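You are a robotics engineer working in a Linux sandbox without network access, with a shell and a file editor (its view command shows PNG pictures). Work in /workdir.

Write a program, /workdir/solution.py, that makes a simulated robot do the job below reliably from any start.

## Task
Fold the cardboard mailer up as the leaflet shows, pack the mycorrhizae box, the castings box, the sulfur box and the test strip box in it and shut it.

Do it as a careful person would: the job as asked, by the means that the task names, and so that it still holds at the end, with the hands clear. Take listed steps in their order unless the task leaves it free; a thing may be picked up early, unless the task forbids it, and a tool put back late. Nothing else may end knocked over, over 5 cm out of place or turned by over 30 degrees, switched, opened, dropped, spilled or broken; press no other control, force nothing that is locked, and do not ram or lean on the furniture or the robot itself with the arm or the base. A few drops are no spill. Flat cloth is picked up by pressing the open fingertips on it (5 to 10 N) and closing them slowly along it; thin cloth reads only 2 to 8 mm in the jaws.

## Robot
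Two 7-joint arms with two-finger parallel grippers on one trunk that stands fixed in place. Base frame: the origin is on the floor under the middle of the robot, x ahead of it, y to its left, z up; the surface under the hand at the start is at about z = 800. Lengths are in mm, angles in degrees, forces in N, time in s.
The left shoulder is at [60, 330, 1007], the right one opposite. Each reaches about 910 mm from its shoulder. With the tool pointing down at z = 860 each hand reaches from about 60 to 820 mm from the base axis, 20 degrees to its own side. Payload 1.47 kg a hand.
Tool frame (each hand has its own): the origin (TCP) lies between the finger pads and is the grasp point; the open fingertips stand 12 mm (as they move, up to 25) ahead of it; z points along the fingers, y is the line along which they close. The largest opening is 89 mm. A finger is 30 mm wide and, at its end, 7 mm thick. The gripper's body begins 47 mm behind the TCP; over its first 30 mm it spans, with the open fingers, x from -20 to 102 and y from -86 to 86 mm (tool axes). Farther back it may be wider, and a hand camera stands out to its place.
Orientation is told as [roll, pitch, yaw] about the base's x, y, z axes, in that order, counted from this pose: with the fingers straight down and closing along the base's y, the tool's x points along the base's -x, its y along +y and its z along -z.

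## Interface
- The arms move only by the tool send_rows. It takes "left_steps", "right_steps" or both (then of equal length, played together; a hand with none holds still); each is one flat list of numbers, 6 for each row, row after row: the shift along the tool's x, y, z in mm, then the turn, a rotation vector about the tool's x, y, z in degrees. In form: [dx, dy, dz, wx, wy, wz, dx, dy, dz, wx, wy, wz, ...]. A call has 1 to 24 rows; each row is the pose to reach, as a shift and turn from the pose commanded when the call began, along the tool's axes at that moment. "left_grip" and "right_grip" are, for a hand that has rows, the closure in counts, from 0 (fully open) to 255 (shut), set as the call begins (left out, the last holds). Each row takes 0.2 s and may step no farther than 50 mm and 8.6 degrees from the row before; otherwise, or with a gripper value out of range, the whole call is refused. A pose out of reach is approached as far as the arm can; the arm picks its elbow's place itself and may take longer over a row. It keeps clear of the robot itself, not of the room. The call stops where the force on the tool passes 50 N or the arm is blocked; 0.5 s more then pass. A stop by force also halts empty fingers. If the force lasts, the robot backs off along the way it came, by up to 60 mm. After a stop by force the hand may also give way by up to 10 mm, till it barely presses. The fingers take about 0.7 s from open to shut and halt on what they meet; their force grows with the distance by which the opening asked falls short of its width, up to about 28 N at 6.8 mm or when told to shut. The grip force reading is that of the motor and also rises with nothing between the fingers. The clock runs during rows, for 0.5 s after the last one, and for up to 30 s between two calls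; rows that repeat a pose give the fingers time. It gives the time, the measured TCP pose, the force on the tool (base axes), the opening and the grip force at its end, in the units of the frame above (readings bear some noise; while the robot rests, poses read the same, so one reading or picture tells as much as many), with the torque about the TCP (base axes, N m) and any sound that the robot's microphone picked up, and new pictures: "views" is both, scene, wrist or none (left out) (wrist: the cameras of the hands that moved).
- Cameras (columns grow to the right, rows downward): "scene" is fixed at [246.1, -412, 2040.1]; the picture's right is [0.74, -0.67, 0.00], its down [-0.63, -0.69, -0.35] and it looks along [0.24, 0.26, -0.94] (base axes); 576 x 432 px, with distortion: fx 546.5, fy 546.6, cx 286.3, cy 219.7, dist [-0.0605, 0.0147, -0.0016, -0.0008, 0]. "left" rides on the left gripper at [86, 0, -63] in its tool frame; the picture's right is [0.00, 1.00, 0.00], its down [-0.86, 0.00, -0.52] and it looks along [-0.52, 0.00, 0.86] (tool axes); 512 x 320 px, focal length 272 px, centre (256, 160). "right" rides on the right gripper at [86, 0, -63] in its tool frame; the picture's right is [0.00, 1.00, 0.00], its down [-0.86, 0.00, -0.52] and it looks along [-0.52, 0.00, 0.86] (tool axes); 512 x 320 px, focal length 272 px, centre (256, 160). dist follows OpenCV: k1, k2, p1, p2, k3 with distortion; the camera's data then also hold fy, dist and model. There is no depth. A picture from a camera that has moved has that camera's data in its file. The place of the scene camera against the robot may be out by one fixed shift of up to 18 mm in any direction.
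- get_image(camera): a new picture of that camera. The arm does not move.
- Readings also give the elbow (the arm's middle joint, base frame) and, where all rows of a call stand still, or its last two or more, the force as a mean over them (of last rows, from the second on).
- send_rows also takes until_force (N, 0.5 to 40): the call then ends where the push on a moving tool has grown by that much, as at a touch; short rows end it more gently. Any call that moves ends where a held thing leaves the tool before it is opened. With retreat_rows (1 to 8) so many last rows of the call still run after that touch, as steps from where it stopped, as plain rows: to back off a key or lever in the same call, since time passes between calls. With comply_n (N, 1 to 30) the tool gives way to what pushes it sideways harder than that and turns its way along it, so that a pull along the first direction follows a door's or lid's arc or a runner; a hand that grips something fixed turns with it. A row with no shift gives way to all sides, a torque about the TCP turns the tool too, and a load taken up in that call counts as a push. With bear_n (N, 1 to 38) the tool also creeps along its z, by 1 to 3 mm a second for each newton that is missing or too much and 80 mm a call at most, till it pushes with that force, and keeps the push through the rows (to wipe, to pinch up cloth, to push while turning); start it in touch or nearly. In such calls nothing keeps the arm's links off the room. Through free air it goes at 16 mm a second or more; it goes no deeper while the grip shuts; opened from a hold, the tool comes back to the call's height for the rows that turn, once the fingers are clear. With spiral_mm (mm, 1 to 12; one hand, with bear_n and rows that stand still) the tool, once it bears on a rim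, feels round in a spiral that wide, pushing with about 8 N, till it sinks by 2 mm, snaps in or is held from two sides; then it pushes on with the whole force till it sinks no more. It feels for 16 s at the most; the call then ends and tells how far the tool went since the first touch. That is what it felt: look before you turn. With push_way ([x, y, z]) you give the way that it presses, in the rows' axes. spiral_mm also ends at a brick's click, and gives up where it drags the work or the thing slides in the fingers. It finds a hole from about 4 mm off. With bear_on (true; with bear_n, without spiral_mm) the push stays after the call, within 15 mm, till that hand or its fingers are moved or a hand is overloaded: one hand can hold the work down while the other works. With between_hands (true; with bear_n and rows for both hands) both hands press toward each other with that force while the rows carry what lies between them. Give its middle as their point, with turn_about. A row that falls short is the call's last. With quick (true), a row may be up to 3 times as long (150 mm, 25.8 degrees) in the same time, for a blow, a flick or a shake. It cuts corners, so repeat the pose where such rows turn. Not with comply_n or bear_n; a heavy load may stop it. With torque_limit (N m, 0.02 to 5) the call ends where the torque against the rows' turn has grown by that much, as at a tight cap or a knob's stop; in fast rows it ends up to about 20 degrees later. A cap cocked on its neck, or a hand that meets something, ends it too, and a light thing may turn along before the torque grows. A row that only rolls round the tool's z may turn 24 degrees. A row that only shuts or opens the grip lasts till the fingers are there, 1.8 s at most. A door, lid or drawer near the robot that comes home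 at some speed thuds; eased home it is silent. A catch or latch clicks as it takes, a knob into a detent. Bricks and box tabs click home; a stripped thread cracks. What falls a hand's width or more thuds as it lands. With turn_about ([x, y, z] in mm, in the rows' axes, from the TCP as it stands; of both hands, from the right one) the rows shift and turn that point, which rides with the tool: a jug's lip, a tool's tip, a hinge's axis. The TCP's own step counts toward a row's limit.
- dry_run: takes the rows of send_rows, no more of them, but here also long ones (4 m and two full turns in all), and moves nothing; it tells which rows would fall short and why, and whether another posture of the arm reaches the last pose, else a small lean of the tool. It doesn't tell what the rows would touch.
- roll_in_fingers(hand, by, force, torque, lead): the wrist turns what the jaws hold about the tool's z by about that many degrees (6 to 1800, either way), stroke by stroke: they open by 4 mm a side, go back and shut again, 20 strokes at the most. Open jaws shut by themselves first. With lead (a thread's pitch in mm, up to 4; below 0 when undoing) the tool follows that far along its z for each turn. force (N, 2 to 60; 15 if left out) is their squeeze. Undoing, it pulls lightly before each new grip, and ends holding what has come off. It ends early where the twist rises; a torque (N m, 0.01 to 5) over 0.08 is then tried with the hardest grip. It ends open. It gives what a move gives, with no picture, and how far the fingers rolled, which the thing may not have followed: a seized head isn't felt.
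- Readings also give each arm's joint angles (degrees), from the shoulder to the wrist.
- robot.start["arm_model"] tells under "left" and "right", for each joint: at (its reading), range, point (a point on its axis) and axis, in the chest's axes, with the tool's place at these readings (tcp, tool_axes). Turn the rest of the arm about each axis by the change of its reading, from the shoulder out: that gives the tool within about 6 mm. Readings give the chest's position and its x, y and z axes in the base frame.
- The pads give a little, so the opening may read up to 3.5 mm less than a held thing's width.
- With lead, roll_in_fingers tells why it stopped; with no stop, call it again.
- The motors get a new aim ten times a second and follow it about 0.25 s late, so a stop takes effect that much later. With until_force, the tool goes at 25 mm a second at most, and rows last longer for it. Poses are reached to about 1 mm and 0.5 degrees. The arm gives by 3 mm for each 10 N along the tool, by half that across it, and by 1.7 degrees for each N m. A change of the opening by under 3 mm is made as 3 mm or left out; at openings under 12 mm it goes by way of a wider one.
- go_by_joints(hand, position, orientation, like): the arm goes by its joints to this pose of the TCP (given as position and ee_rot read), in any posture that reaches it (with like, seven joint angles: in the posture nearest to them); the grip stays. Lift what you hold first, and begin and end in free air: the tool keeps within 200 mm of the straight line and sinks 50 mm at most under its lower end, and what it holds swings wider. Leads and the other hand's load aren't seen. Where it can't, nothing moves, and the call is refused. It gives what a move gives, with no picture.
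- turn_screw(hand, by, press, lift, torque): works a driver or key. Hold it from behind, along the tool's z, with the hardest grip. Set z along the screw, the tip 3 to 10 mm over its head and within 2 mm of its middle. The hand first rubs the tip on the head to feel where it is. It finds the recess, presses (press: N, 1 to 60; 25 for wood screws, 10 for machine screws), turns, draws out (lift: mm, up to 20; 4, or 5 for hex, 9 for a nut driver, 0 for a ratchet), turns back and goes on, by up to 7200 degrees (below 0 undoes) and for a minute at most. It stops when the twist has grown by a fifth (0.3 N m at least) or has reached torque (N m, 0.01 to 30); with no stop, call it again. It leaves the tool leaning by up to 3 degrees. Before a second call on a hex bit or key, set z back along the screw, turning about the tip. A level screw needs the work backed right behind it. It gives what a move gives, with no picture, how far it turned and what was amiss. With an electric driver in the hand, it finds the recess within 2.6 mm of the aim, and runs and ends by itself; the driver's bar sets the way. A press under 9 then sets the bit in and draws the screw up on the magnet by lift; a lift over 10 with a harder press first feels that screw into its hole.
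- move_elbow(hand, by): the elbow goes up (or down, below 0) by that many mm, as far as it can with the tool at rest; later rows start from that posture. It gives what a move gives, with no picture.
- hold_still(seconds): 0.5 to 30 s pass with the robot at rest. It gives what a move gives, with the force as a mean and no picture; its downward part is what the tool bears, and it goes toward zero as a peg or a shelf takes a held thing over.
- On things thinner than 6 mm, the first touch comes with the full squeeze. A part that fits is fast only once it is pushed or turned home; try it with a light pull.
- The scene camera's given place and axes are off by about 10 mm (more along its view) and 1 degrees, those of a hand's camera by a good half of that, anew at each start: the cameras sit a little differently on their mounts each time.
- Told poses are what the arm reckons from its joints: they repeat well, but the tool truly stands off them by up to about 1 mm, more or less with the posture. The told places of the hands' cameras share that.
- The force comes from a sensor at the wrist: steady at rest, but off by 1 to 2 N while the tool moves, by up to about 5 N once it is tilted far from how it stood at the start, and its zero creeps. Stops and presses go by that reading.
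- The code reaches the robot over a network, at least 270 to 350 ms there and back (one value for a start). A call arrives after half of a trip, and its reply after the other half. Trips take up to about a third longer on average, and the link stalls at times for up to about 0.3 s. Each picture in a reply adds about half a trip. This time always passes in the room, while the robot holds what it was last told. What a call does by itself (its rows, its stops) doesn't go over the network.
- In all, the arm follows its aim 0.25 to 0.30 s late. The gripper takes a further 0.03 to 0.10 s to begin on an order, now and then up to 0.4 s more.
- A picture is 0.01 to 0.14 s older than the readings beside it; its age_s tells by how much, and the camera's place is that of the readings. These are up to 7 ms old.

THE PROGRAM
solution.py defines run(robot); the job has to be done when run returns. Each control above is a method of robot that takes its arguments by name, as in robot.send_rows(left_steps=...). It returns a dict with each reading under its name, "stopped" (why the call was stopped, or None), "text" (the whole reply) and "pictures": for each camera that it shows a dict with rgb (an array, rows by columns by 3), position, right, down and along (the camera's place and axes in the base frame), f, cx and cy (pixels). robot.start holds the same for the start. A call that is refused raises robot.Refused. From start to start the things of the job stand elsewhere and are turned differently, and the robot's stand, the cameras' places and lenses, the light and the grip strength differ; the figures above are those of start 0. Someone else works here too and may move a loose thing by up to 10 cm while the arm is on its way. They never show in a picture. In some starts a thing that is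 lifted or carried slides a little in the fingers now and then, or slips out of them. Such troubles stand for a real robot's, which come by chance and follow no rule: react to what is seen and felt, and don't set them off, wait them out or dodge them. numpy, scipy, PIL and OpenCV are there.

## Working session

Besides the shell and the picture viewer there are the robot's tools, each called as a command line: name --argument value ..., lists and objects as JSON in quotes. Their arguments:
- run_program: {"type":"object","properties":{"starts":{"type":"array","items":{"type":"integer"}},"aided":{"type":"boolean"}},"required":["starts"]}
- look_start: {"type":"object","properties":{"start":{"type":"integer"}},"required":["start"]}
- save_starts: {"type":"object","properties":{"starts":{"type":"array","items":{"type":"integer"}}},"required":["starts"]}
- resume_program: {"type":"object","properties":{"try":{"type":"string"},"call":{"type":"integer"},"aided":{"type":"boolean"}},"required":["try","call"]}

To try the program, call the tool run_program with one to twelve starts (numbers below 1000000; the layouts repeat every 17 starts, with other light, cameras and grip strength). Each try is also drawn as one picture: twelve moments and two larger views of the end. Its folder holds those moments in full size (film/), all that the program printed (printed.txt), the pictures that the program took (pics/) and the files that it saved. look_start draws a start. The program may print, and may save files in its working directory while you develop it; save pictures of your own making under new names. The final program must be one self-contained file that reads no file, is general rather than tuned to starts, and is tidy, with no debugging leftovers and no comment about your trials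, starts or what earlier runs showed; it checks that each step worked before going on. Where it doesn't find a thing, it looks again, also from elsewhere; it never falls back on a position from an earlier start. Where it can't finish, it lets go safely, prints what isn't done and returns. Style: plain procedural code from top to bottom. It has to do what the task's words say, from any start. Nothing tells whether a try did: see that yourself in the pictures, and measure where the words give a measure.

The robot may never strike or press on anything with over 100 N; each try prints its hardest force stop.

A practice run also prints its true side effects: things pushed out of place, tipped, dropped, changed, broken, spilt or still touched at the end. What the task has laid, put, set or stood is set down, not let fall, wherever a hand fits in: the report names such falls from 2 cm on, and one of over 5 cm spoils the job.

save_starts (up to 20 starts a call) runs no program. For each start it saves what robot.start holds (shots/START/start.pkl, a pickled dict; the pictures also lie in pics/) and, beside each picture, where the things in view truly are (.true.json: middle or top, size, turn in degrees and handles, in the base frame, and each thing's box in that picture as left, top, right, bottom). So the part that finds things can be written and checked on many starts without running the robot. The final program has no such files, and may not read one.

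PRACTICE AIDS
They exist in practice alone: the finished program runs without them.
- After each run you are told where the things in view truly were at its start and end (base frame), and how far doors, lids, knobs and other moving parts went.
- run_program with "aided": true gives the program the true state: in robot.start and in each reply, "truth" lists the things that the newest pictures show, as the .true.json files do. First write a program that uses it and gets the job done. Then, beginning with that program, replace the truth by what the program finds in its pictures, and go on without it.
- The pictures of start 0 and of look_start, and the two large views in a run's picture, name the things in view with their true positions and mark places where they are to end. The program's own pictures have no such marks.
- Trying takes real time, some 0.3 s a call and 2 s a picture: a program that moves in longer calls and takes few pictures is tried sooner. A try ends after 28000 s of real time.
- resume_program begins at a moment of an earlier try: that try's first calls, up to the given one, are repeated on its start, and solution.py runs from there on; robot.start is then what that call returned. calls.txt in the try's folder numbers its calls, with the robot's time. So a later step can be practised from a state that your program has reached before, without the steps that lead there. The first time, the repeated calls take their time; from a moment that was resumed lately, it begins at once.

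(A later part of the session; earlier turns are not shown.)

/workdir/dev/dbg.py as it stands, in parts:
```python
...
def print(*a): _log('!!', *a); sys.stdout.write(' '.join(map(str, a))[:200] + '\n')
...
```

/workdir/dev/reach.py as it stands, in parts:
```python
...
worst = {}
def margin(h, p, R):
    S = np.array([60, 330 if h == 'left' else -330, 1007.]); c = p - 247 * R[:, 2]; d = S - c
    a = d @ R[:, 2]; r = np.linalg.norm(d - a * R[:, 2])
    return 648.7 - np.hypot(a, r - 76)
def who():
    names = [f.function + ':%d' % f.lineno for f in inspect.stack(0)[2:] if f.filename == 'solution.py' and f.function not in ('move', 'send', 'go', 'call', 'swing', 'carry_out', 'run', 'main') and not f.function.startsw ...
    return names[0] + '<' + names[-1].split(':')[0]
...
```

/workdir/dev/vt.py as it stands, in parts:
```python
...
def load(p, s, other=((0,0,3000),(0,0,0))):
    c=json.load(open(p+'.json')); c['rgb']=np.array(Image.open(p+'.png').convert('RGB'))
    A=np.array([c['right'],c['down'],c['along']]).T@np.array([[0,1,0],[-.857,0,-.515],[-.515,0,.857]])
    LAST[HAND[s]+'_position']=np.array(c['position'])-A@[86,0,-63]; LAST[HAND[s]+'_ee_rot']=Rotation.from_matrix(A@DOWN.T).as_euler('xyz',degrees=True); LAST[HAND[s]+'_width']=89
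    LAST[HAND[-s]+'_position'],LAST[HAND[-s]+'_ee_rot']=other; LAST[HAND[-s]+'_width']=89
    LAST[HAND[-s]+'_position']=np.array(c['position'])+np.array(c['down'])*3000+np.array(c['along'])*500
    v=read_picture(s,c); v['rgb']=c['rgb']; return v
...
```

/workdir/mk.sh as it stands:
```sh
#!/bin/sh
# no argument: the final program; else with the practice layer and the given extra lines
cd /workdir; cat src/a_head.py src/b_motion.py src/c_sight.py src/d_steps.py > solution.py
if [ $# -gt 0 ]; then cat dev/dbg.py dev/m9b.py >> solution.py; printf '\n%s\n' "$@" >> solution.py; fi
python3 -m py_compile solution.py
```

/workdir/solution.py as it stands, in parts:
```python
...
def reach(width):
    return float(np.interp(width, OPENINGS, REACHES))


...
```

run_program --starts '[18,19,21,23,27,30,31,32]'

```text
start 18: the program ran to its end; ended at 973 s after 386 calls; force stops 0; side effects: none; picture: runs/076_start18/film.png
truly, at the start (base frame, mm): cardboard mailer middle [483.0, 23.0, 801.0], turned -92.0 degrees; mycorrhizae box middle [392.0, 236.0, 810.0], turned -5.0 degrees; cardboard mailer inside top [487.0, 23.0, 803.0], turned -92.0 degrees; castings box middle [505.0, 274.0, 810.0], turned -9.0 degrees; sulfur box middle [423.0, -293.0, 810.0], turned 5.0 degrees; test strip box middle [541.0, -293.0, 810.0], turned -26.0 degrees; cardboard mailer left front ear middle [410.0, 133.0, 801.0], turned to -0.0 degrees (shut 90.0, open 0.0); cardboard mailer left wall top middle [488.0, 168.0, 801.0], turned to -0.0 degrees (shut 90.0, open 0.0); cardboard mailer left outer wall middle [487.0, 138.0, 801.0], turned to -0.0 degrees (shut 90.0, open 0.0); cardboard mailer left inner wall middle [490.0, 197.0, 801.0], turned to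 -0.0 degrees (shut 90.0, open 0.0); cardboard mailer left back ear middle [564.0, 127.0, 801.0], turned to 0.0 degrees (shut 90.0, open 0.0); cardboard mailer front wall middle [405.0, 26.0, 801.0], turned to 0.0 degrees (shut 90.0, open 0.0); cardboard mailer right front ear middle [402.0, -81.0, 801.0], turned to -0.0 degrees (shut 90.0, open 0.0); cardboard mailer back wall middle [561.0, 20.0, 801.0], turned to -0.0 degrees (shut 90.0, open 0.0); cardboard mailer right inner wall middle [476.0, -151.0, 801.0], turned to -0.0 degrees (shut 90.0, open 0.0); cardboard mailer right wall top middle [477.0, -122.0, 801.0], turned to -0.0 degrees (shut 90.0, open 0.0)
truly, at the end (base frame, mm): cardboard mailer inside top [475.0, -17.0, 803.0], turned -89.0 degrees; cardboard mailer left wall top middle [470.0, 68.0, 854.0], turned to 93.1 degrees (shut 90.0, open 0.0); cardboard mailer right wall top middle [472.0, -102.0, 854.0], turned to 93.7 degrees (shut 90.0, open 0.0); cardboard mailer left outer wall middle [469.0, 71.0, 828.0], turned to 89.5 degrees (shut 90.0, open 0.0); cardboard mailer right outer wall middle [472.0, -106.0, 828.0], turned to 89.5 degrees (shut 90.0, open 0.0); cardboard mailer left lid wing middle [470.0, 60.0, 833.0], turned to 88.8 degrees (shut 90.0, open 0.0); cardboard mailer left inner wall middle [470.0, 64.0, 828.0], turned to 86.1 degrees (shut 90.0, open 0.0); cardboard mailer right lid wing middle [473.0, -94.0, 833.0], turned to 88.8 degrees (shut 90.0, open 0.0); cardboard mailer right inner wall middle [472.0, -98.0, 828.0], turned to 85.5 degrees (shut 90.0, open 0.0); cardboard mailer lid middle [471.0, -17.0, 852.0], turned to 91.4 degrees (shut 90.0, open 0.0); cardboard mailer front wall middle [419.0, -18.0, 828.0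], turned to 89.2 degrees (shut 90.0, open 0.0); cardboard mailer tuck flap middle [422.0, -18.0, 827.0], turned to 88.1 degrees (shut 90.0, open 0.0); cardboard mailer back wall middle [522.0, -16.0, 828.0], turned to 91.3 degrees (shut 90.0, open 0.0); small spray bottle middle [620.0, -485.0, 912.0], turned 110.0 degrees; potting scoop middle [570.0, 552.0, 821.0], turned -94.0 degrees
truly, parts that move: cardboard mailer left front ear turns from 90 (shut) to 0 (open) degrees: -0 at the start, -2.7 to 147.5 on the way, 89.4 at the end; cardboard mailer left wall top turns from 90 (shut) to 0 (open) degrees: -0 at the start, -0.2 to 98 on the way, 93.1 at the end; cardboard mailer left outer wall turns from 90 (shut) to 0 (open) degrees: -0 at the start, -0.1 to 90.5 on the way, 89.5 at the end; cardboard mailer left inner wall turns from 90 (shut) to 0 (open) degrees: -0 at the start, -0 to 104.6 on the way, 86.1 at the end; cardboard mailer left back ear turns from 90 (shut) to 0 (open) degrees: 0 at the start, -9.3 to 142.8 on the way, 89.4 at the end; cardboard mailer front wall turns from 90 (shut) to 0 (open) degrees: 0 at the start, 0 to 135.8 on the way, 89.2 at the end; cardboard mailer right front ear turns from 90 (shut) to 0 (open) degrees: -0 at the start, -2.7 to 150.8 on the way, 89.4 at the end; cardboard mailer back wall turns from 90 (shut) to 0 (open) degrees: -0 at the start, -0 to 99.8 on the way, 91.3 at the end
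The mailer is folded, packed and shut.

start 19: the program ran to its end; ended at 1072 s after 433 calls; force stops 0; side effects: mister tipped; mister on the floor; mister was pushed out of place; picture: runs/076_start19/film.png
truly, at the start (base frame, mm): cardboard mailer middle [546.0, 9.0, 801.0], turned -79.0 degrees; mycorrhizae box middle [476.0, 249.0, 810.0], turned 28.0 degrees; cardboard mailer inside top [549.0, 9.0, 803.0], turned -79.0 degrees; castings box middle [573.0, 253.0, 810.0], turned -11.0 degrees; sulfur box middle [465.0, -295.0, 810.0], turned 12.0 degrees; test strip box middle [589.0, -315.0, 810.0], turned -2.0 degrees; cardboard mailer left front ear middle [449.0, 99.0, 801.0], turned to -0.0 degrees (shut 90.0, open 0.0); cardboard mailer left wall top middle [517.0, 151.0, 801.0], turned to -0.0 degrees (shut 90.0, open 0.0); cardboard mailer left inner wall middle [511.0, 179.0, 801.0], turned to -0.0 degrees (shut 90.0, open 0.0); cardboard mailer left outer wall middle [523.0, 121.0, 801.0], turned to -0.0 degrees (shut 90.0, open 0.0); cardboard mailer right front ear middle [491.0, -112.0, 801.0], turned to -0.0 degrees (shut 90.0, open 0.0); cardboard mailer front wall middle [469.0, -7.0, 801.0], turned to 0.0 degrees (shut 90.0, open 0.0); cardboard mailer left back ear middle [600.0, 129.0, 801.0], turned to 0.0 degrees (shut 90.0, open 0.0); cardboard mailer right inner wall middle [580.0, -162.0, 801.0], turned to -0.0 degrees (shut 90.0, open 0.0); cardboard mailer right wall top middle [574.0, -134.0, 801.0], turned to -0.0 degrees (shut 90.0, open 0.0); cardboard mailer right outer wall middle [568.0, -104.0, 801.0], turned to -0.0 degrees (shut 90.0, open 0.0)
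truly, at the end (base frame, mm): cardboard mailer left wall top middle [518.0, 70.0, 854.0], turned to 93.8 degrees (shut 90.0, open 0.0); cardboard mailer right wall top middle [523.0, -100.0, 854.0], turned to 93.5 degrees (shut 90.0, open 0.0); cardboard mailer left outer wall middle [518.0, 73.0, 828.0], turned to 89.5 degrees (shut 90.0, open 0.0); cardboard mailer right outer wall middle [523.0, -104.0, 828.0], turned to 89.5 degrees (shut 90.0, open 0.0); cardboard mailer left lid wing middle [519.0, 62.0, 833.0], turned to 88.8 degrees (shut 90.0, open 0.0); cardboard mailer left inner wall middle [518.0, 66.0, 828.0], turned to 85.4 degrees (shut 90.0, open 0.0); cardboard mailer right lid wing middle [523.0, -92.0, 833.0], turned to 88.8 degrees (shut 90.0, open 0.0); cardboard mailer right inner wall middle [523.0, -96.0, 828.0], turned to 85.7 degrees (shut 90.0, open 0.0); cardboard mailer lid middle [521.0, -15.0, 852.0], turned to 91.4 degrees (shut 90.0, open 0.0); cardboard mailer front wall middle [469.0, -17.0, 828.0], turned to 89.2 degrees (shut 90.0, open 0.0); cardboard mailer tuck flap middle [472.0, -17.0, 827.0], turned to 88.1 degrees (shut 90.0, open 0.0); cardboard mailer back wall middle [571.0, -14.0, 828.0], turned to 91.3 degrees (shut 90.0, open 0.0); ball of twine middle [720.0, 518.0, 835.0], turned -90.0 degrees
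truly, parts that move: cardboard mailer left front ear turns from 90 (shut) to 0 (open) degrees: -0 at the start, -6.4 to 147.6 on the way, 89.4 at the end; cardboard mailer left wall top turns from 90 (shut) to 0 (open) degrees: -0 at the start, -0.3 to 98.3 on the way, 93.8 at the end; cardboard mailer left inner wall turns from 90 (shut) to 0 (open) degrees: -0 at the start, -0 to 107.4 on the way, 85.4 at the end; cardboard mailer left outer wall turns from 90 (shut) to 0 (open) degrees: -0 at the start, -0.1 to 90.5 on the way, 89.5 at the end; cardboard mailer right front ear turns from 90 (shut) to 0 (open) degrees: -0 at the start, -6.4 to 149 on the way, 89.4 at the end; cardboard mailer front wall turns from 90 (shut) to 0 (open) degrees: 0 at the start, 0 to 137.7 on the way, 89.2 at the end; cardboard mailer left back ear turns from 90 (shut) to 0 (open) degrees: 0 at the start, -9.5 to 142.7 on the way, 89.4 at the end; cardboard mailer right inner wall turns from 90 (shut) to 0 (open) degrees: -0 at the start, -0 to 109.2 on the way, 85.7 at the end
Could not raise the back wall: a move was stopped: stopped in row 20 (right hand): the arm was blocked; the commanded pose is now the measured one
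Could not pack the sulfur box: it has been moved
The mailer is folded, packed and shut.

start 21: the program ran to its end; ended at 948 s after 388 calls; force stops 0; side effects: none; picture: runs/076_start21/film.png
truly, at the start (base frame, mm): cardboard mailer middle [573.0, 0.0, 801.0], turned -86.0 degrees; mycorrhizae box middle [504.0, 249.0, 810.0], turned 30.0 degrees; cardboard mailer inside top [577.0, 1.0, 803.0], turned -86.0 degrees; castings box middle [620.0, 269.0, 810.0], turned 15.0 degrees; sulfur box middle [505.0, -300.0, 810.0], turned -5.0 degrees; test strip box middle [611.0, -307.0, 810.0], turned 2.0 degrees; cardboard mailer right front ear middle [504.0, -112.0, 801.0], turned to -0.0 degrees (shut 90.0, open 0.0); cardboard mailer front wall middle [495.0, -5.0, 801.0], turned to 0.0 degrees (shut 90.0, open 0.0); potting scoop middle [662.0, 545.0, 821.0], turned -90.0 degrees; cardboard mailer right outer wall middle [581.0, -114.0, 801.0], turned to -0.0 degrees (shut 90.0, open 0.0); cardboard mailer right wall top middle [583.0, -144.0, 801.0], turned to -0.0 degrees (shut 90.0, open 0.0); cardboard mailer right inner wall middle [585.0, -173.0, 801.0], turned to -0.0 degrees (shut 90.0, open 0.0); cardboard mailer left front ear middle [489.0, 102.0, 801.0], turned to -0.0 degrees (shut 90.0, open 0.0); grow bag rim middle [579.0, 1036.0, 993.0]; cardboard mailer right back ear middle [657.0, -101.0, 801.0], turned to 0.0 degrees (shut 90.0, open 0.0); ball of twine middle [769.0, 543.0, 835.0], turned -88.0 degrees
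truly, at the end (base frame, mm): cardboard mailer inside top [521.0, -19.0, 803.0], turned -88.0 degrees; cardboard mailer left wall top middle [514.0, 66.0, 854.0], turned to 93.9 degrees (shut 90.0, open 0.0); cardboard mailer right wall top middle [520.0, -104.0, 854.0], turned to 93.5 degrees (shut 90.0, open 0.0); cardboard mailer left outer wall middle [513.0, 70.0, 828.0], turned to 89.5 degrees (shut 90.0, open 0.0); cardboard mailer right outer wall middle [520.0, -107.0, 828.0], turned to 89.5 degrees (shut 90.0, open 0.0); cardboard mailer left lid wing middle [514.0, 59.0, 833.0], turned to 88.8 degrees (shut 90.0, open 0.0); cardboard mailer right lid wing middle [520.0, -96.0, 833.0], turned to 88.8 degrees (shut 90.0, open 0.0); cardboard mailer right inner wall middle [520.0, -100.0, 828.0], turned to 85.7 degrees (shut 90.0, open 0.0); cardboard mailer lid middle [517.0, -19.0, 852.0], turned to 91.3 degrees (shut 90.0, open 0.0); cardboard mailer front wall middle [465.0, -21.0, 828.0], turned to 89.2 degrees (shut 90.0, open 0.0); cardboard mailer tuck flap middle [468.0, -21.0, 827.0], turned to 88.2 degrees (shut 90.0, open 0.0); cardboard mailer back wall middle [568.0, -17.0, 828.0], turned to 91.3 degrees (shut 90.0, open 0.0); small spray bottle middle [720.0, -485.0, 912.0], turned 110.0 degrees
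truly, parts that move: cardboard mailer right front ear turns from 90 (shut) to 0 (open) degrees: -0 at the start, -5.9 to 148.3 on the way, 89.4 at the end; cardboard mailer front wall turns from 90 (shut) to 0 (open) degrees: 0 at the start, 0 to 137.5 on the way, 89.2 at the end; cardboard mailer right outer wall turns from 90 (shut) to 0 (open) degrees: -0 at the start, -0.1 to 91.5 on the way, 89.5 at the end; cardboard mailer right wall top turns from 90 (shut) to 0 (open) degrees: -0 at the start, -0 to 98.3 on the way, 93.5 at the end; cardboard mailer right inner wall turns from 90 (shut) to 0 (open) degrees: -0 at the start, -0 to 109.4 on the way, 85.7 at the end; cardboard mailer left front ear turns from 90 (shut) to 0 (open) degrees: -0 at the start, -5.9 to 149 on the way, 89.4 at the end; cardboard mailer right back ear turns from 90 (shut) to 0 (open) degrees: 0 at the start, -9.8 to 146 on the way, 89.4 at the end; cardboard mailer left inner wall turns from 90 (shut) to 0 (open) degrees: -0 at the start, -0 to 110.3 on the way, 85.3 at the end
The mailer is folded, packed and shut.

start 23: the program ran to its end; ended at 719 s after 303 calls; force stops 0; side effects: kit myco was dropped, not set down; mycorrhizae box was let fall 6 cm into its place; picture: runs/076_start23/film.png
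truly, at the start (base frame, mm): cardboard mailer middle [554.0, -1.0, 801.0], turned -70.0 degrees; mycorrhizae box middle [477.0, 265.0, 810.0], turned 8.0 degrees; cardboard mailer inside top [558.0, 0.0, 803.0], turned -70.0 degrees; castings box middle [561.0, 260.0, 810.0], turned -11.0 degrees; sulfur box middle [444.0, -290.0, 810.0], turned 1.0 degrees; test strip box middle [598.0, -288.0, 810.0], turned 18.0 degrees; cardboard mailer left front ear middle [446.0, 74.0, 801.0], turned to -0.0 degrees (shut 90.0, open 0.0); cardboard mailer left inner wall middle [496.0, 163.0, 801.0], turned to -0.0 degrees (shut 90.0, open 0.0); cardboard mailer left wall top middle [505.0, 135.0, 801.0], turned to -0.0 degrees (shut 90.0, open 0.0); cardboard mailer left outer wall middle [515.0, 107.0, 801.0], turned to -0.0 degrees (shut 90.0, open 0.0); cardboard mailer front wall middle [481.0, -27.0, 801.0], turned to 0.0 degrees (shut 90.0, open 0.0); cardboard mailer left back ear middle [590.0, 126.0, 801.0], turned to 0.0 degrees (shut 90.0, open 0.0); cardboard mailer right front ear middle [518.0, -128.0, 801.0], turned to -0.0 degrees (shut 90.0, open 0.0); cardboard mailer back wall middle [628.0, 25.0, 801.0], turned to -0.0 degrees (shut 90.0, open 0.0); cardboard mailer right outer wall middle [593.0, -109.0, 801.0], turned to -0.0 degrees (shut 90.0, open 0.0); cardboard mailer right wall top middle [603.0, -137.0, 801.0], turned to -0.0 degrees (shut 90.0, open 0.0)
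truly, at the end (base frame, mm): cardboard mailer middle [510.0, -9.0, 801.0], turned -86.0 degrees; mycorrhizae box middle [460.0, 127.0, 810.0], turned -88.0 degrees; cardboard mailer inside top [514.0, -9.0, 803.0], turned -86.0 degrees; castings box middle [561.0, 260.0, 810.0], turned -11.0 degrees; sulfur box middle [444.0, -290.0, 810.0], turned 1.0 degrees; test strip box middle [598.0, -288.0, 810.0], turned 18.0 degrees; cardboard mailer left lid wing middle [553.0, 90.0, 905.0], turned to 1.5 degrees (shut 90.0, open 0.0); cardboard mailer right lid wing middle [566.0, -102.0, 905.0], turned to 1.4 degrees (shut 90.0, open 0.0); cardboard mailer left wall top middle [505.0, 76.0, 854.0], turned to 93.9 degrees (shut 90.0, open 0.0); cardboard mailer right wall top middle [516.0, -94.0, 854.0], turned to 93.3 degrees (shut 90.0, open 0.0); cardboard mailer left outer wall middle [505.0, 79.0, 828.0], turned to 89.5 degrees (shut 90.0, open 0.0); cardboard mailer right outer wall middle [516.0, -97.0, 828.0], turned to 89.5 degrees (shut 90.0, open 0.0); cardboard mailer left inner wall middle [505.0, 72.0, 828.0], turned to 85.3 degrees (shut 90.0, open 0.0); cardboard mailer tuck flap middle [558.0, -6.0, 977.0], turned to -0.0 degrees (shut 90.0, open 0.0); cardboard mailer lid middle [560.0, -6.0, 904.0], turned to 1.4 degrees (shut 90.0, open 0.0); cardboard mailer front wall middle [459.0, -12.0, 828.0], turned to 90.3 degrees (shut 90.0, open 0.0)
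truly, parts that move: cardboard mailer left front ear turns from 90 (shut) to 0 (open) degrees: -0 at the start, -3.4 to 148.2 on the way, 89.4 at the end; cardboard mailer left inner wall turns from 90 (shut) to 0 (open) degrees: -0 at the start, -0 to 109.8 on the way, 85.3 at the end; cardboard mailer left wall top turns from 90 (shut) to 0 (open) degrees: -0 at the start, -0.2 to 97.9 on the way, 93.9 at the end; cardboard mailer left outer wall turns from 90 (shut) to 0 (open) degrees: -0 at the start, -0.1 to 90.5 on the way, 89.5 at the end; cardboard mailer front wall turns from 90 (shut) to 0 (open) degrees: 0 at the start, 0 to 136.2 on the way, 90.3 at the end; cardboard mailer left back ear turns from 90 (shut) to 0 (open) degrees: 0 at the start, -9.8 to 143.9 on the way, 89.4 at the end; cardboard mailer right front ear turns from 90 (shut) to 0 (open) degrees: -0 at the start, -3.4 to 151.9 on the way, 89.4 at the end; cardboard mailer back wall turns from 90 (shut) to 0 (open) degrees: -0 at the start, -0 to 99.4 on the way, 90.3 at the end
Could not pack the mycorrhizae box: it has slipped out of the jaws
Could not pack the mycorrhizae box: it is not where it was
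Could not pack the mycorrhizae box: it is not where it was
Could not pack the mycorrhizae box: it is not where it was
Not done: pack the mycorrhizae box; pack the castings box; pack the sulfur box; pack the test strip box; fold the left wing; fold the right wing; fold the tuck flap; shut the lid

start 27: the program ran to its end; ended at 953 s after 386 calls; force stops 0; side effects: none; picture: runs/076_start27/film.png
truly, at the start (base frame, mm): cardboard mailer middle [566.0, 11.0, 801.0], turned -85.0 degrees; mycorrhizae box middle [512.0, 250.0, 810.0], turned 1.0 degrees; cardboard mailer inside top [570.0, 12.0, 803.0], turned -85.0 degrees; castings box middle [606.0, 257.0, 810.0], turned 2.0 degrees; sulfur box middle [499.0, -272.0, 810.0], turned -24.0 degrees; test strip box middle [628.0, -279.0, 810.0], turned -14.0 degrees; cardboard mailer left front ear middle [481.0, 112.0, 801.0], turned to -0.0 degrees (shut 90.0, open 0.0); cardboard mailer front wall middle [489.0, 5.0, 801.0], turned to 0.0 degrees (shut 90.0, open 0.0); cardboard mailer left wall top middle [555.0, 156.0, 801.0], turned to -0.0 degrees (shut 90.0, open 0.0); cardboard mailer left inner wall middle [552.0, 185.0, 801.0], turned to -0.0 degrees (shut 90.0, open 0.0); cardboard mailer left outer wall middle [557.0, 126.0, 801.0], turned to -0.0 degrees (shut 90.0, open 0.0); cardboard mailer right front ear middle [499.0, -102.0, 801.0], turned to -0.0 degrees (shut 90.0, open 0.0); cardboard mailer left back ear middle [634.0, 125.0, 801.0], turned to 0.0 degrees (shut 90.0, open 0.0); cardboard mailer right wall top middle [578.0, -133.0, 801.0], turned to -0.0 degrees (shut 90.0, open 0.0); cardboard mailer right inner wall middle [581.0, -162.0, 801.0],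 turned to -0.0 degrees (shut 90.0, open 0.0); cardboard mailer right outer wall middle [576.0, -103.0, 801.0], turned to -0.0 degrees (shut 90.0, open 0.0)
truly, at the end (base frame, mm): cardboard mailer inside top [515.0, -9.0, 803.0], turned -90.0 degrees; cardboard mailer left wall top middle [512.0, 76.0, 854.0], turned to 93.6 degrees (shut 90.0, open 0.0); cardboard mailer right wall top middle [511.0, -94.0, 854.0], turned to 93.7 degrees (shut 90.0, open 0.0); cardboard mailer left outer wall middle [512.0, 80.0, 828.0], turned to 89.5 degrees (shut 90.0, open 0.0); cardboard mailer right outer wall middle [511.0, -97.0, 828.0], turned to 89.5 degrees (shut 90.0, open 0.0); cardboard mailer left lid wing middle [512.0, 69.0, 833.0], turned to 88.8 degrees (shut 90.0, open 0.0); cardboard mailer right lid wing middle [511.0, -86.0, 833.0], turned to 88.8 degrees (shut 90.0, open 0.0); cardboard mailer right inner wall middle [511.0, -90.0, 828.0], turned to 85.5 degrees (shut 90.0, open 0.0); cardboard mailer lid middle [512.0, -9.0, 852.0], turned to 91.4 degrees (shut 90.0, open 0.0); cardboard mailer front wall middle [459.0, -8.0, 828.0], turned to 89.1 degrees (shut 90.0, open 0.0); cardboard mailer tuck flap middle [462.0, -8.0, 827.0], turned to 88.1 degrees (shut 90.0, open 0.0); cardboard mailer back wall middle [562.0, -9.0, 828.0], turned to 91.3 degrees (shut 90.0, open 0.0); small spray bottle middle [720.0, -485.0, 912.0], turned 110.0 degrees; potting scoop middle [663.0, 531.0, 821.0], turned -83.0 degrees
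truly, parts that move: cardboard mailer left front ear turns from 90 (shut) to 0 (open) degrees: -0 at the start, -4.3 to 148.3 on the way, 89.4 at the end; cardboard mailer front wall turns from 90 (shut) to 0 (open) degrees: 0 at the start, 0 to 136.7 on the way, 89.1 at the end; cardboard mailer left wall top turns from 90 (shut) to 0 (open) degrees: -0 at the start, -0.2 to 98.2 on the way, 93.6 at the end; cardboard mailer left inner wall turns from 90 (shut) to 0 (open) degrees: -0 at the start, -0 to 109.6 on the way, 85.6 at the end; cardboard mailer left outer wall turns from 90 (shut) to 0 (open) degrees: -0 at the start, -0.1 to 90.5 on the way, 89.5 at the end; cardboard mailer right front ear turns from 90 (shut) to 0 (open) degrees: -0 at the start, -4.3 to 151.7 on the way, 89.4 at the end; cardboard mailer left back ear turns from 90 (shut) to 0 (open) degrees: 0 at the start, -10.1 to 142.8 on the way, 89.4 at the end; cardboard mailer right wall top turns from 90 (shut) to 0 (open) degrees: -0 at the start, -0 to 98.1 on the way, 93.7 at the end
The mailer is folded, packed and shut.

start 30: the program ran to its end; ended at 948 s after 382 calls; force stops 0; side effects: none; picture: runs/076_start30/film.png
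truly, at the start (base frame, mm): cardboard mailer middle [532.0, -6.0, 801.0], turned -90.0 degrees; mycorrhizae box middle [448.0, 248.0, 810.0], turned -4.0 degrees; cardboard mailer inside top [536.0, -6.0, 803.0], turned -90.0 degrees; castings box middle [564.0, 258.0, 810.0], turned -18.0 degrees; sulfur box middle [454.0, -289.0, 810.0], turned -6.0 degrees; test strip box middle [548.0, -291.0, 810.0], turned 0.0 degrees; cardboard mailer left front ear middle [456.0, 102.0, 801.0], turned to -0.0 degrees (shut 90.0, open 0.0); cardboard mailer left inner wall middle [533.0, 168.0, 801.0], turned to -0.0 degrees (shut 90.0, open 0.0); cardboard mailer left wall top middle [533.0, 139.0, 801.0], turned to -0.0 degrees (shut 90.0, open 0.0); cardboard mailer left outer wall middle [533.0, 109.0, 801.0], turned to -0.0 degrees (shut 90.0, open 0.0); cardboard mailer front wall middle [454.0, -5.0, 801.0], turned to 0.0 degrees (shut 90.0, open 0.0); cardboard mailer left back ear middle [609.0, 101.0, 801.0], turned to 0.0 degrees (shut 90.0, open 0.0); cardboard mailer right front ear middle [454.0, -112.0, 801.0], turned to -0.0 degrees (shut 90.0, open 0.0); cardboard mailer right inner wall middle [530.0, -180.0, 801.0], turned to -0.0 degrees (shut 90.0, open 0.0); cardboard mailer right wall top middle [531.0, -151.0, 801.0], turned to -0.0 degrees (shut 90.0, open 0.0); cardboard mailer right outer wall middle [531.0, -121.0, 801.0], turned to -0.0 degrees (shut 90.0, open 0.0)
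truly, at the end (base frame, mm): cardboard mailer inside top [517.0, -13.0, 803.0], turned -87.0 degrees; cardboard mailer left wall top middle [509.0, 72.0, 854.0], turned to 93.3 degrees (shut 90.0, open 0.0); cardboard mailer right wall top middle [518.0, -99.0, 854.0], turned to 93.6 degrees (shut 90.0, open 0.0); cardboard mailer left outer wall middle [509.0, 75.0, 828.0], turned to 89.5 degrees (shut 90.0, open 0.0); cardboard mailer right outer wall middle [518.0, -102.0, 828.0], turned to 89.5 degrees (shut 90.0, open 0.0); cardboard mailer left lid wing middle [510.0, 64.0, 833.0], turned to 88.8 degrees (shut 90.0, open 0.0); cardboard mailer right lid wing middle [518.0, -91.0, 833.0], turned to 88.8 degrees (shut 90.0, open 0.0); cardboard mailer left inner wall middle [509.0, 68.0, 828.0], turned to 85.9 degrees (shut 90.0, open 0.0); cardboard mailer right inner wall middle [518.0, -95.0, 828.0], turned to 85.6 degrees (shut 90.0, open 0.0); cardboard mailer lid middle [514.0, -13.0, 852.0], turned to 91.4 degrees (shut 90.0, open 0.0); cardboard mailer front wall middle [461.0, -16.0, 828.0], turned to 89.2 degrees (shut 90.0, open 0.0); cardboard mailer tuck flap middle [465.0, -16.0, 827.0], turned to 88.1 degrees (shut 90.0, open 0.0); cardboard mailer back wall middle [564.0, -11.0, 828.0], turned to 91.3 degrees (shut 90.0, open 0.0); small spray bottle middle [670.0, -485.0, 912.0], turned 109.0 degrees; potting scoop middle [606.0, 529.0, 821.0], turned -102.0 degrees
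truly, parts that move: cardboard mailer left front ear turns from 90 (shut) to 0 (open) degrees: -0 at the start, -6.8 to 151.9 on the way, 89.4 at the end; cardboard mailer left inner wall turns from 90 (shut) to 0 (open) degrees: -0 at the start, -0 to 109.9 on the way, 85.9 at the end; cardboard mailer left wall top turns from 90 (shut) to 0 (open) degrees: -0 at the start, -0.3 to 97.9 on the way, 93.3 at the end; cardboard mailer left outer wall turns from 90 (shut) to 0 (open) degrees: -0 at the start, -0.1 to 90.5 on the way, 89.5 at the end; cardboard mailer front wall turns from 90 (shut) to 0 (open) degrees: 0 at the start, 0 to 137.9 on the way, 89.2 at the end; cardboard mailer left back ear turns from 90 (shut) to 0 (open) degrees: 0 at the start, -10 to 141.1 on the way, 89.4 at the end; cardboard mailer right front ear turns from 90 (shut) to 0 (open) degrees: -0 at the start, -6.8 to 150.2 on the way, 89.4 at the end; cardboard mailer right inner wall turns from 90 (shut) to 0 (open) degrees: -0 at the start, -0 to 108.2 on the way, 85.6 at the end
The mailer is folded, packed and shut.

start 31: the program ran to its end; ended at 966 s after 389 calls; force stops 0; side effects: none; picture: runs/076_start31/film.png
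truly, at the start (base frame, mm): cardboard mailer middle [571.0, 24.0, 801.0], turned -84.0 degrees; mycorrhizae box middle [454.0, 237.0, 810.0], turned -2.0 degrees; cardboard mailer inside top [575.0, 24.0, 803.0], turned -84.0 degrees; castings box middle [577.0, 261.0, 810.0], turned -7.0 degrees; sulfur box middle [447.0, -285.0, 810.0], turned -12.0 degrees; test strip box middle [576.0, -311.0, 810.0], turned -7.0 degrees; cardboard mailer right front ear middle [506.0, -91.0, 801.0], turned to -0.0 degrees (shut 90.0, open 0.0); cardboard mailer right inner wall middle [590.0, -149.0, 801.0], turned to -0.0 degrees (shut 90.0, open 0.0); cardboard mailer right wall top middle [587.0, -120.0, 801.0], turned to -0.0 degrees (shut 90.0, open 0.0); cardboard mailer right outer wall middle [583.0, -91.0, 801.0], turned to -0.0 degrees (shut 90.0, open 0.0); cardboard mailer left front ear middle [484.0, 122.0, 801.0], turned to -0.0 degrees (shut 90.0, open 0.0); cardboard mailer front wall middle [494.0, 16.0, 801.0], turned to 0.0 degrees (shut 90.0, open 0.0); cardboard mailer left wall top middle [556.0, 168.0, 801.0], turned to -0.0 degrees (shut 90.0, open 0.0); cardboard mailer left outer wall middle [559.0, 138.0, 801.0], turned to -0.0 degrees (shut 90.0, open 0.0); cardboard mailer left inner wall middle [553.0, 197.0, 801.0], turned to -0.0 degrees (shut 90.0, open 0.0); cardboard mailer right back ear middle [659.0, -75.0, 801.0], turned to 0.0 degrees (shut 90.0, open 0.0)
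truly, at the end (base frame, mm): cardboard mailer inside top [518.0, -32.0, 803.0], turned -89.0 degrees; cardboard mailer left wall top middle [513.0, 53.0, 854.0], turned to 93.4 degrees (shut 90.0, open 0.0); cardboard mailer right wall top middle [515.0, -117.0, 854.0], turned to 93.6 degrees (shut 90.0, open 0.0); cardboard mailer left outer wall middle [513.0, 56.0, 828.0], turned to 89.5 degrees (shut 90.0, open 0.0); cardboard mailer right outer wall middle [515.0, -121.0, 828.0], turned to 89.5 degrees (shut 90.0, open 0.0); cardboard mailer left lid wing middle [513.0, 45.0, 833.0], turned to 88.8 degrees (shut 90.0, open 0.0); cardboard mailer left inner wall middle [513.0, 49.0, 828.0], turned to 85.8 degrees (shut 90.0, open 0.0); cardboard mailer right lid wing middle [516.0, -110.0, 833.0], turned to 88.8 degrees (shut 90.0, open 0.0); cardboard mailer right inner wall middle [515.0, -114.0, 828.0], turned to 85.6 degrees (shut 90.0, open 0.0); cardboard mailer lid middle [514.0, -32.0, 852.0], turned to 91.4 degrees (shut 90.0, open 0.0); cardboard mailer front wall middle [462.0, -33.0, 828.0], turned to 89.2 degrees (shut 90.0, open 0.0); cardboard mailer tuck flap middle [465.0, -33.0, 827.0], turned to 88.1 degrees (shut 90.0, open 0.0); cardboard mailer back wall middle [565.0, -31.0, 828.0], turned to 91.3 degrees (shut 90.0, open 0.0); small spray bottle middle [670.0, -484.0, 912.0], turned 108.0 degrees; small spray bottle trigger middle [679.0, -514.0, 980.0], turned to -0.0 degrees (shut 0.0, open 20.0)
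truly, parts that move: cardboard mailer right front ear turns from 90 (shut) to 0 (open) degrees: -0 at the start, -2 to 149.7 on the way, 89.4 at the end; cardboard mailer right inner wall turns from 90 (shut) to 0 (open) degrees: -0 at the start, -0 to 105.3 on the way, 85.6 at the end; cardboard mailer right wall top turns from 90 (shut) to 0 (open) degrees: -0 at the start, -0 to 98 on the way, 93.6 at the end; cardboard mailer right outer wall turns from 90 (shut) to 0 (open) degrees: -0 at the start, -0.1 to 90.6 on the way, 89.5 at the end; cardboard mailer left front ear turns from 90 (shut) to 0 (open) degrees: -0 at the start, -2 to 149.1 on the way, 89.4 at the end; cardboard mailer front wall turns from 90 (shut) to 0 (open) degrees: 0 at the start, 0 to 135.4 on the way, 89.2 at the end; cardboard mailer left wall top turns from 90 (shut) to 0 (open) degrees: -0 at the start, -0.2 to 98 on the way, 93.4 at the end; cardboard mailer left outer wall turns from 90 (shut) to 0 (open) degrees: -0 at the start, -0 to 90.5 on the way, 89.5 at the end
The mailer is folded, packed and shut.

start 32: the program ran to its end; ended at 991 s after 403 calls; force stops 0; side effects: none; picture: runs/076_start32/film.png
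truly, at the start (base frame, mm): cardboard mailer middle [561.0, 49.0, 801.0], turned -91.0 degrees; mycorrhizae box middle [441.0, 304.0, 810.0], turned -21.0 degrees; cardboard mailer inside top [565.0, 49.0, 803.0], turned -91.0 degrees; castings box middle [570.0, 320.0, 810.0], turned 19.0 degrees; sulfur box middle [450.0, -217.0, 810.0], turned 7.0 degrees; test strip box middle [567.0, -246.0, 810.0], turned 9.0 degrees; cardboard mailer left front ear middle [485.0, 157.0, 801.0], turned to -0.0 degrees (shut 90.0, open 0.0); cardboard mailer left inner wall middle [563.0, 223.0, 801.0], turned to -0.0 degrees (shut 90.0, open 0.0); cardboard mailer left wall top middle [562.0, 194.0, 801.0], turned to -0.0 degrees (shut 90.0, open 0.0); cardboard mailer left outer wall middle [562.0, 164.0, 801.0], turned to -0.0 degrees (shut 90.0, open 0.0); cardboard mailer right front ear middle [483.0, -58.0, 801.0], turned to -0.0 degrees (shut 90.0, open 0.0); cardboard mailer front wall middle [483.0, 50.0, 801.0], turned to 0.0 degrees (shut 90.0, open 0.0); cardboard mailer right wall top middle [559.0, -96.0, 801.0], turned to -0.0 degrees (shut 90.0, open 0.0); cardboard mailer right outer wall middle [559.0, -66.0, 801.0], turned to -0.0 degrees (shut 90.0, open 0.0); cardboard mailer right inner wall middle [559.0, -125.0, 801.0], turned to -0.0 degrees (shut 90.0, open 0.0); cardboard mailer left back ear middle [639.0, 155.0, 801.0], turned to 0.0 degrees (shut 90.0, open 0.0)
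truly, at the end (base frame, mm): mycorrhizae box middle [534.0, 82.0, 813.0], turned -84.0 degrees; cardboard mailer inside top [514.0, 47.0, 803.0], turned -84.0 degrees; castings box middle [490.0, 79.0, 813.0], turned 95.0 degrees; sulfur box middle [540.0, 15.0, 813.0], turned 98.0 degrees; test strip box middle [496.0, 11.0, 813.0], turned 97.0 degrees; cardboard mailer right wall top middle [518.0, -38.0, 854.0], turned to 93.3 degrees (shut 90.0, open 0.0); cardboard mailer left wall top middle [501.0, 131.0, 854.0], turned to 92.7 degrees (shut 90.0, open 0.0); cardboard mailer right outer wall middle [519.0, -42.0, 828.0], turned to 89.5 degrees (shut 90.0, open 0.0); cardboard mailer left outer wall middle [501.0, 134.0, 828.0], turned to 89.5 degrees (shut 90.0, open 0.0); cardboard mailer right lid wing middle [518.0, -31.0, 833.0], turned to 88.8 degrees (shut 90.0, open 0.0); cardboard mailer right inner wall middle [518.0, -35.0, 828.0], turned to 85.9 degrees (shut 90.0, open 0.0); cardboard mailer left lid wing middle [502.0, 123.0, 833.0], turned to 88.8 degrees (shut 90.0, open 0.0); cardboard mailer left inner wall middle [501.0, 127.0, 828.0], turned to 86.6 degrees (shut 90.0, open 0.0); cardboard mailer lid middle [510.0, 46.0, 852.0], turned to 91.3 degrees (shut 90.0, open 0.0); cardboard mailer front wall middle [458.0, 41.0, 828.0], turned to 89.1 degrees (shut 90.0, open 0.0); cardboard mailer tuck flap middle [461.0, 41.0, 827.0], turned to 88.2 degrees (shut 90.0, open 0.0)
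truly, parts that move: cardboard mailer left front ear turns from 90 (shut) to 0 (open) degrees: -0 at the start, -5.6 to 149 on the way, 89.4 at the end; cardboard mailer left inner wall turns from 90 (shut) to 0 (open) degrees: -0 at the start, -0 to 108.7 on the way, 86.6 at the end; cardboard mailer left wall top turns from 90 (shut) to 0 (open) degrees: -0 at the start, -0 to 97.9 on the way, 92.7 at the end; cardboard mailer left outer wall turns from 90 (shut) to 0 (open) degrees: -0 at the start, -0 to 90.5 on the way, 89.5 at the end; cardboard mailer right front ear turns from 90 (shut) to 0 (open) degrees: -0 at the start, -5.6 to 149.5 on the way, 89.4 at the end; cardboard mailer front wall turns from 90 (shut) to 0 (open) degrees: 0 at the start, 0 to 137.3 on the way, 89.1 at the end; cardboard mailer right wall top turns from 90 (shut) to 0 (open) degrees: -0 at the start, -0.2 to 98.2 on the way, 93.3 at the end; cardboard mailer right outer wall turns from 90 (shut) to 0 (open) degrees: -0 at the start, -0.1 to 90.6 on the way, 89.5 at the end
Could not pack the castings box: it has been moved
The mailer is folded, packed and shut.
```

View /workdir/runs/076_start19/film.png

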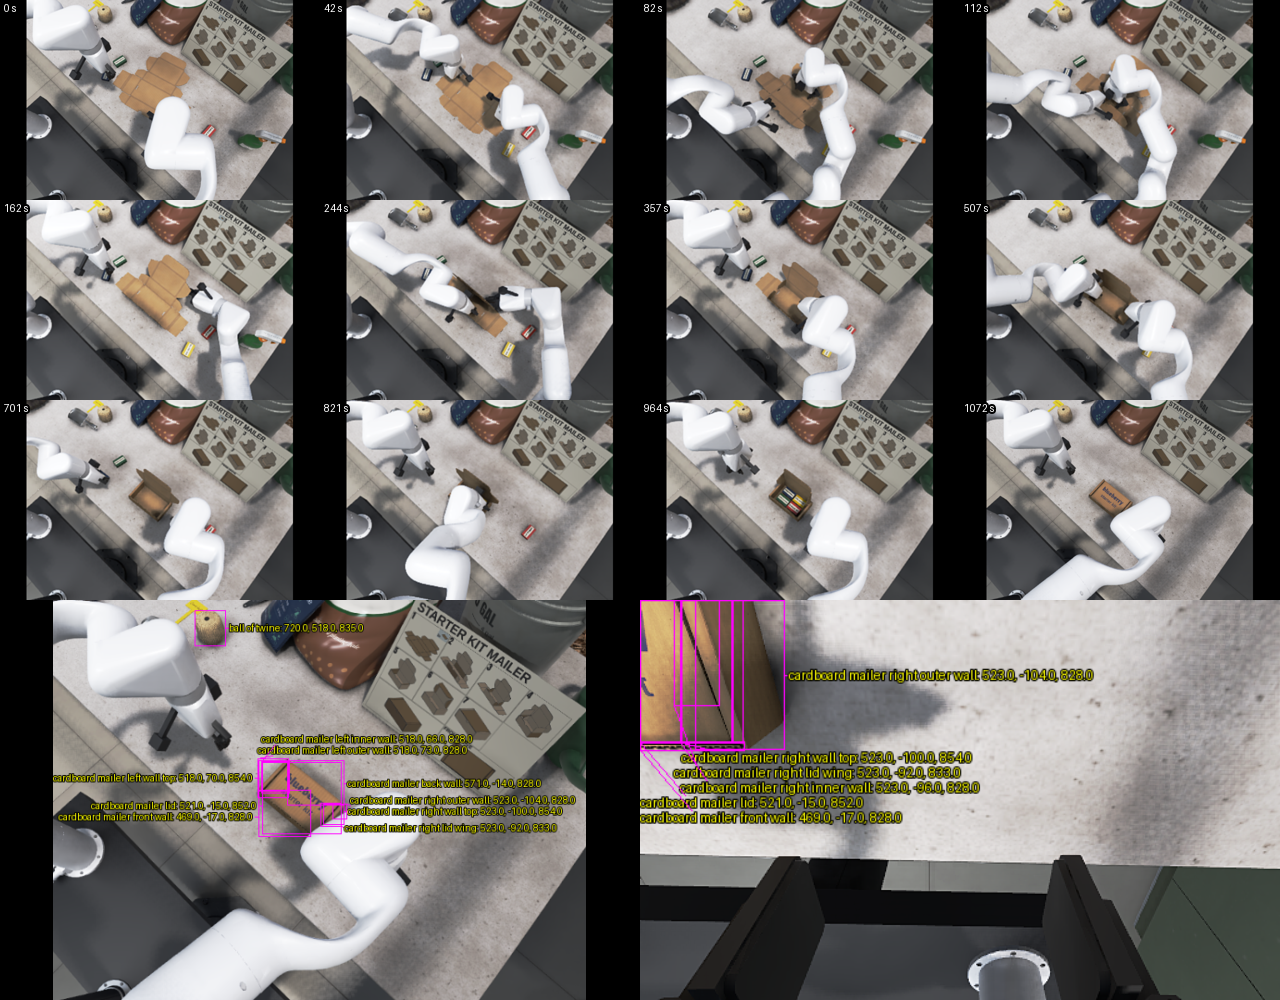

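```bash
cd /workdir; python3 - <<'E'
import json,glob,numpy as np
for n in range(17):
    out={}
    for f in sorted(glob.glob(f'shots/{n}/pics/*.true.json')):
        t=json.load(open(f)); t=t if isinstance(t,list) else t.get('things',t)
        for x in t:
            if not any(k in x['name'] for k in ('mailer',' box')): out[x['name']]=(np.round(x.get('centre') or x.get('top') or [0]).astype(int).tolist(), x.get('size'))
    if n==2: print(out)
    print(n, {k[:12]:v[0] for k,v in out.items() if len(v[0])>1 and abs(v[0][1])<750 and 'trigger' not in k})
E
sed -n '40,75p' runs/076_start19/calls.txt | tr '\n' ';' | cut -c1-1200; ls runs/076_start19/pics | grep png | tr '\n' ' ' | cut -c1-600
```

```text
0 {'small spray ': [620, -485, 912]}
1 {}
{}
2 {}
3 {}
4 {}
5 {}
6 {}
7 {}
8 {}
9 {}
10 {}
11 {}
12 {}
13 {}
14 {}
15 {}
16 {}
40 93.9 s send_rows;41 99.6 s send_rows;42 100.7 s send_rows;43 111.5 s hold_still;44 116.3 s send_rows;45 117.8 s send_rows;46 119.5 s send_rows;47 121.8 s send_rows;48 125.7 s go_by_joints;49 127.2 s send_rows;50 127.5 s get_image;51 129.3 s send_rows;52 134.1 s go_by_joints;53 138.0 s go_by_joints;54 140.7 s send_rows;55 141.8 s send_rows;56 143.7 s send_rows;57 148.4 s send_rows;58 153.1 s send_rows;59 156.6 s send_rows;60 158.2 s send_rows;61 159.7 s send_rows;62 161.8 s send_rows;63 167.9 s go_by_joints;64 169.7 s send_rows;65 171.7 s send_rows;66 173.6 s send_rows;67 178.5 s send_rows;68 189.3 s hold_still;69 194.1 s send_rows;70 195.4 s send_rows;71 197.1 s send_rows;72 199.2 s send_rows;73 201.5 s send_rows;74 203.8 s go_by_joints;75 205.1 s send_rows;
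000_left.png 000_right.png 000_scene.png 001_left.png 004_left.png 005_right.png 010_left.png 011_right.png 015_left.png 017_right.png 029_left.png 068_left.png 108_left.png 139_left.png 163_left.png 186_right.png 210_right.png 251_right.png 277_left.png 307_left.png 310_left.png 313_left.png 315_left.png 327_left.png 330_left.png 333_left.png 335_left.png 347_left.png 350_right.png 353_right.png 355_right.png 367_right.png 371_right.png 373_right.png 386_right.png 389_right.png 392_right.png 394_right.png 406_right.png 424_left.png 442_right.png 465_left.png 486_left.png 
```

```bash
cd /workdir && cat > dev/clear.py <<'E'
"""Clearance of the right wrist from the spray bottle, and reach margins."""
import sys
s = open('/workdir/dev/reach.py').read().split("for place in eval")
exec(s[0])
near = {}
def note(h, p, R):
    m = margin(h, p, R); k = None
    if m < 25:
        k = who(); worst[k] = min(worst.get(k, (99,)), (round(m), h, place))
    if h == 'right':
        pts = [(p + R @ [0, 0, -d], 48) for d in range(60, 260, 20)] + [(p + R @ [x, y, -62], 18) for x, y in ((88, 0), (0, 70), (0, -70))]
        c = min(np.hypot(max(0, np.hypot(q[0] - bx, q[1] - (place[2] - 457)) - 35), max(0, q[2] - 1025)) - r for q, r in pts for bx in (620, 670, 720))
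        if c < 70:
            k = k or who(); near[k] = min(near.get(k, (99,)), (round(c), place))
exec("for place in eval" + s[1])
print('bottle'); 
for k, v in sorted(near.items(), key=lambda e: e[1]): print(k, v)
E
./mk.sh && python3 dev/clear.py "[(546,9,-23,0),(546,9,-23,-6),(546,9,-23,6),(533,-82,-110,3),(483,0,-28,0),(585,53,35,3)]" | grep -v "folded, packed"
echo ---- left hand always; sed -i '/^def fold_back/,+1s/s = 1 if KNOWN\[.y.\] > 0 else -1/s = 1/' solution.py; python3 dev/clear.py "[(546,9,-30,6),(546,9,-30,-6),(587,-41,-80,4),(533,-82,-110,4),(533,-82,-110,-4)]" | grep -E "fold_back|bottle"; ./mk.sh
```

```text
fold_back:648<fold_back (10, 'right', (546, 9, -23, 6))
fold_back:649<fold_back (10, 'right', (546, 9, -23, 6))
fold_back:655<fold_back (10, 'right', (546, 9, -23, 6))
fold_back:657<fold_back (10, 'right', (546, 9, -23, 6))
fold_front:610<fold_front (25, 'right', (546, 9, -23, 6))
bottle
fold_back:647<fold_back (2, (546, 9, -23, -6))
crease_wing:965<crease_wing (28, (546, 9, -23, -6))
crease_wing:966<crease_wing (33, (546, 9, -23, -6))
fold_ears:686<fold_ears (37, (546, 9, -23, -6))
crease_wing:968<crease_wing (46, (546, 9, -23, 6))
fold_ears:687<fold_ears (59, (546, 9, -23, -6))
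fold_ears:689<fold_ears (67, (546, 9, -23, 6))
---- left hand always
fold_back:648<fold_back (4, 'left', (533, -82, -110, -4))
fold_back:649<fold_back (4, 'left', (533, -82, -110, -4))
fold_back:655<fold_back (4, 'left', (533, -82, -110, -4))
fold_back:657<fold_back (4, 'left', (533, -82, -110, -4))
bottle
```

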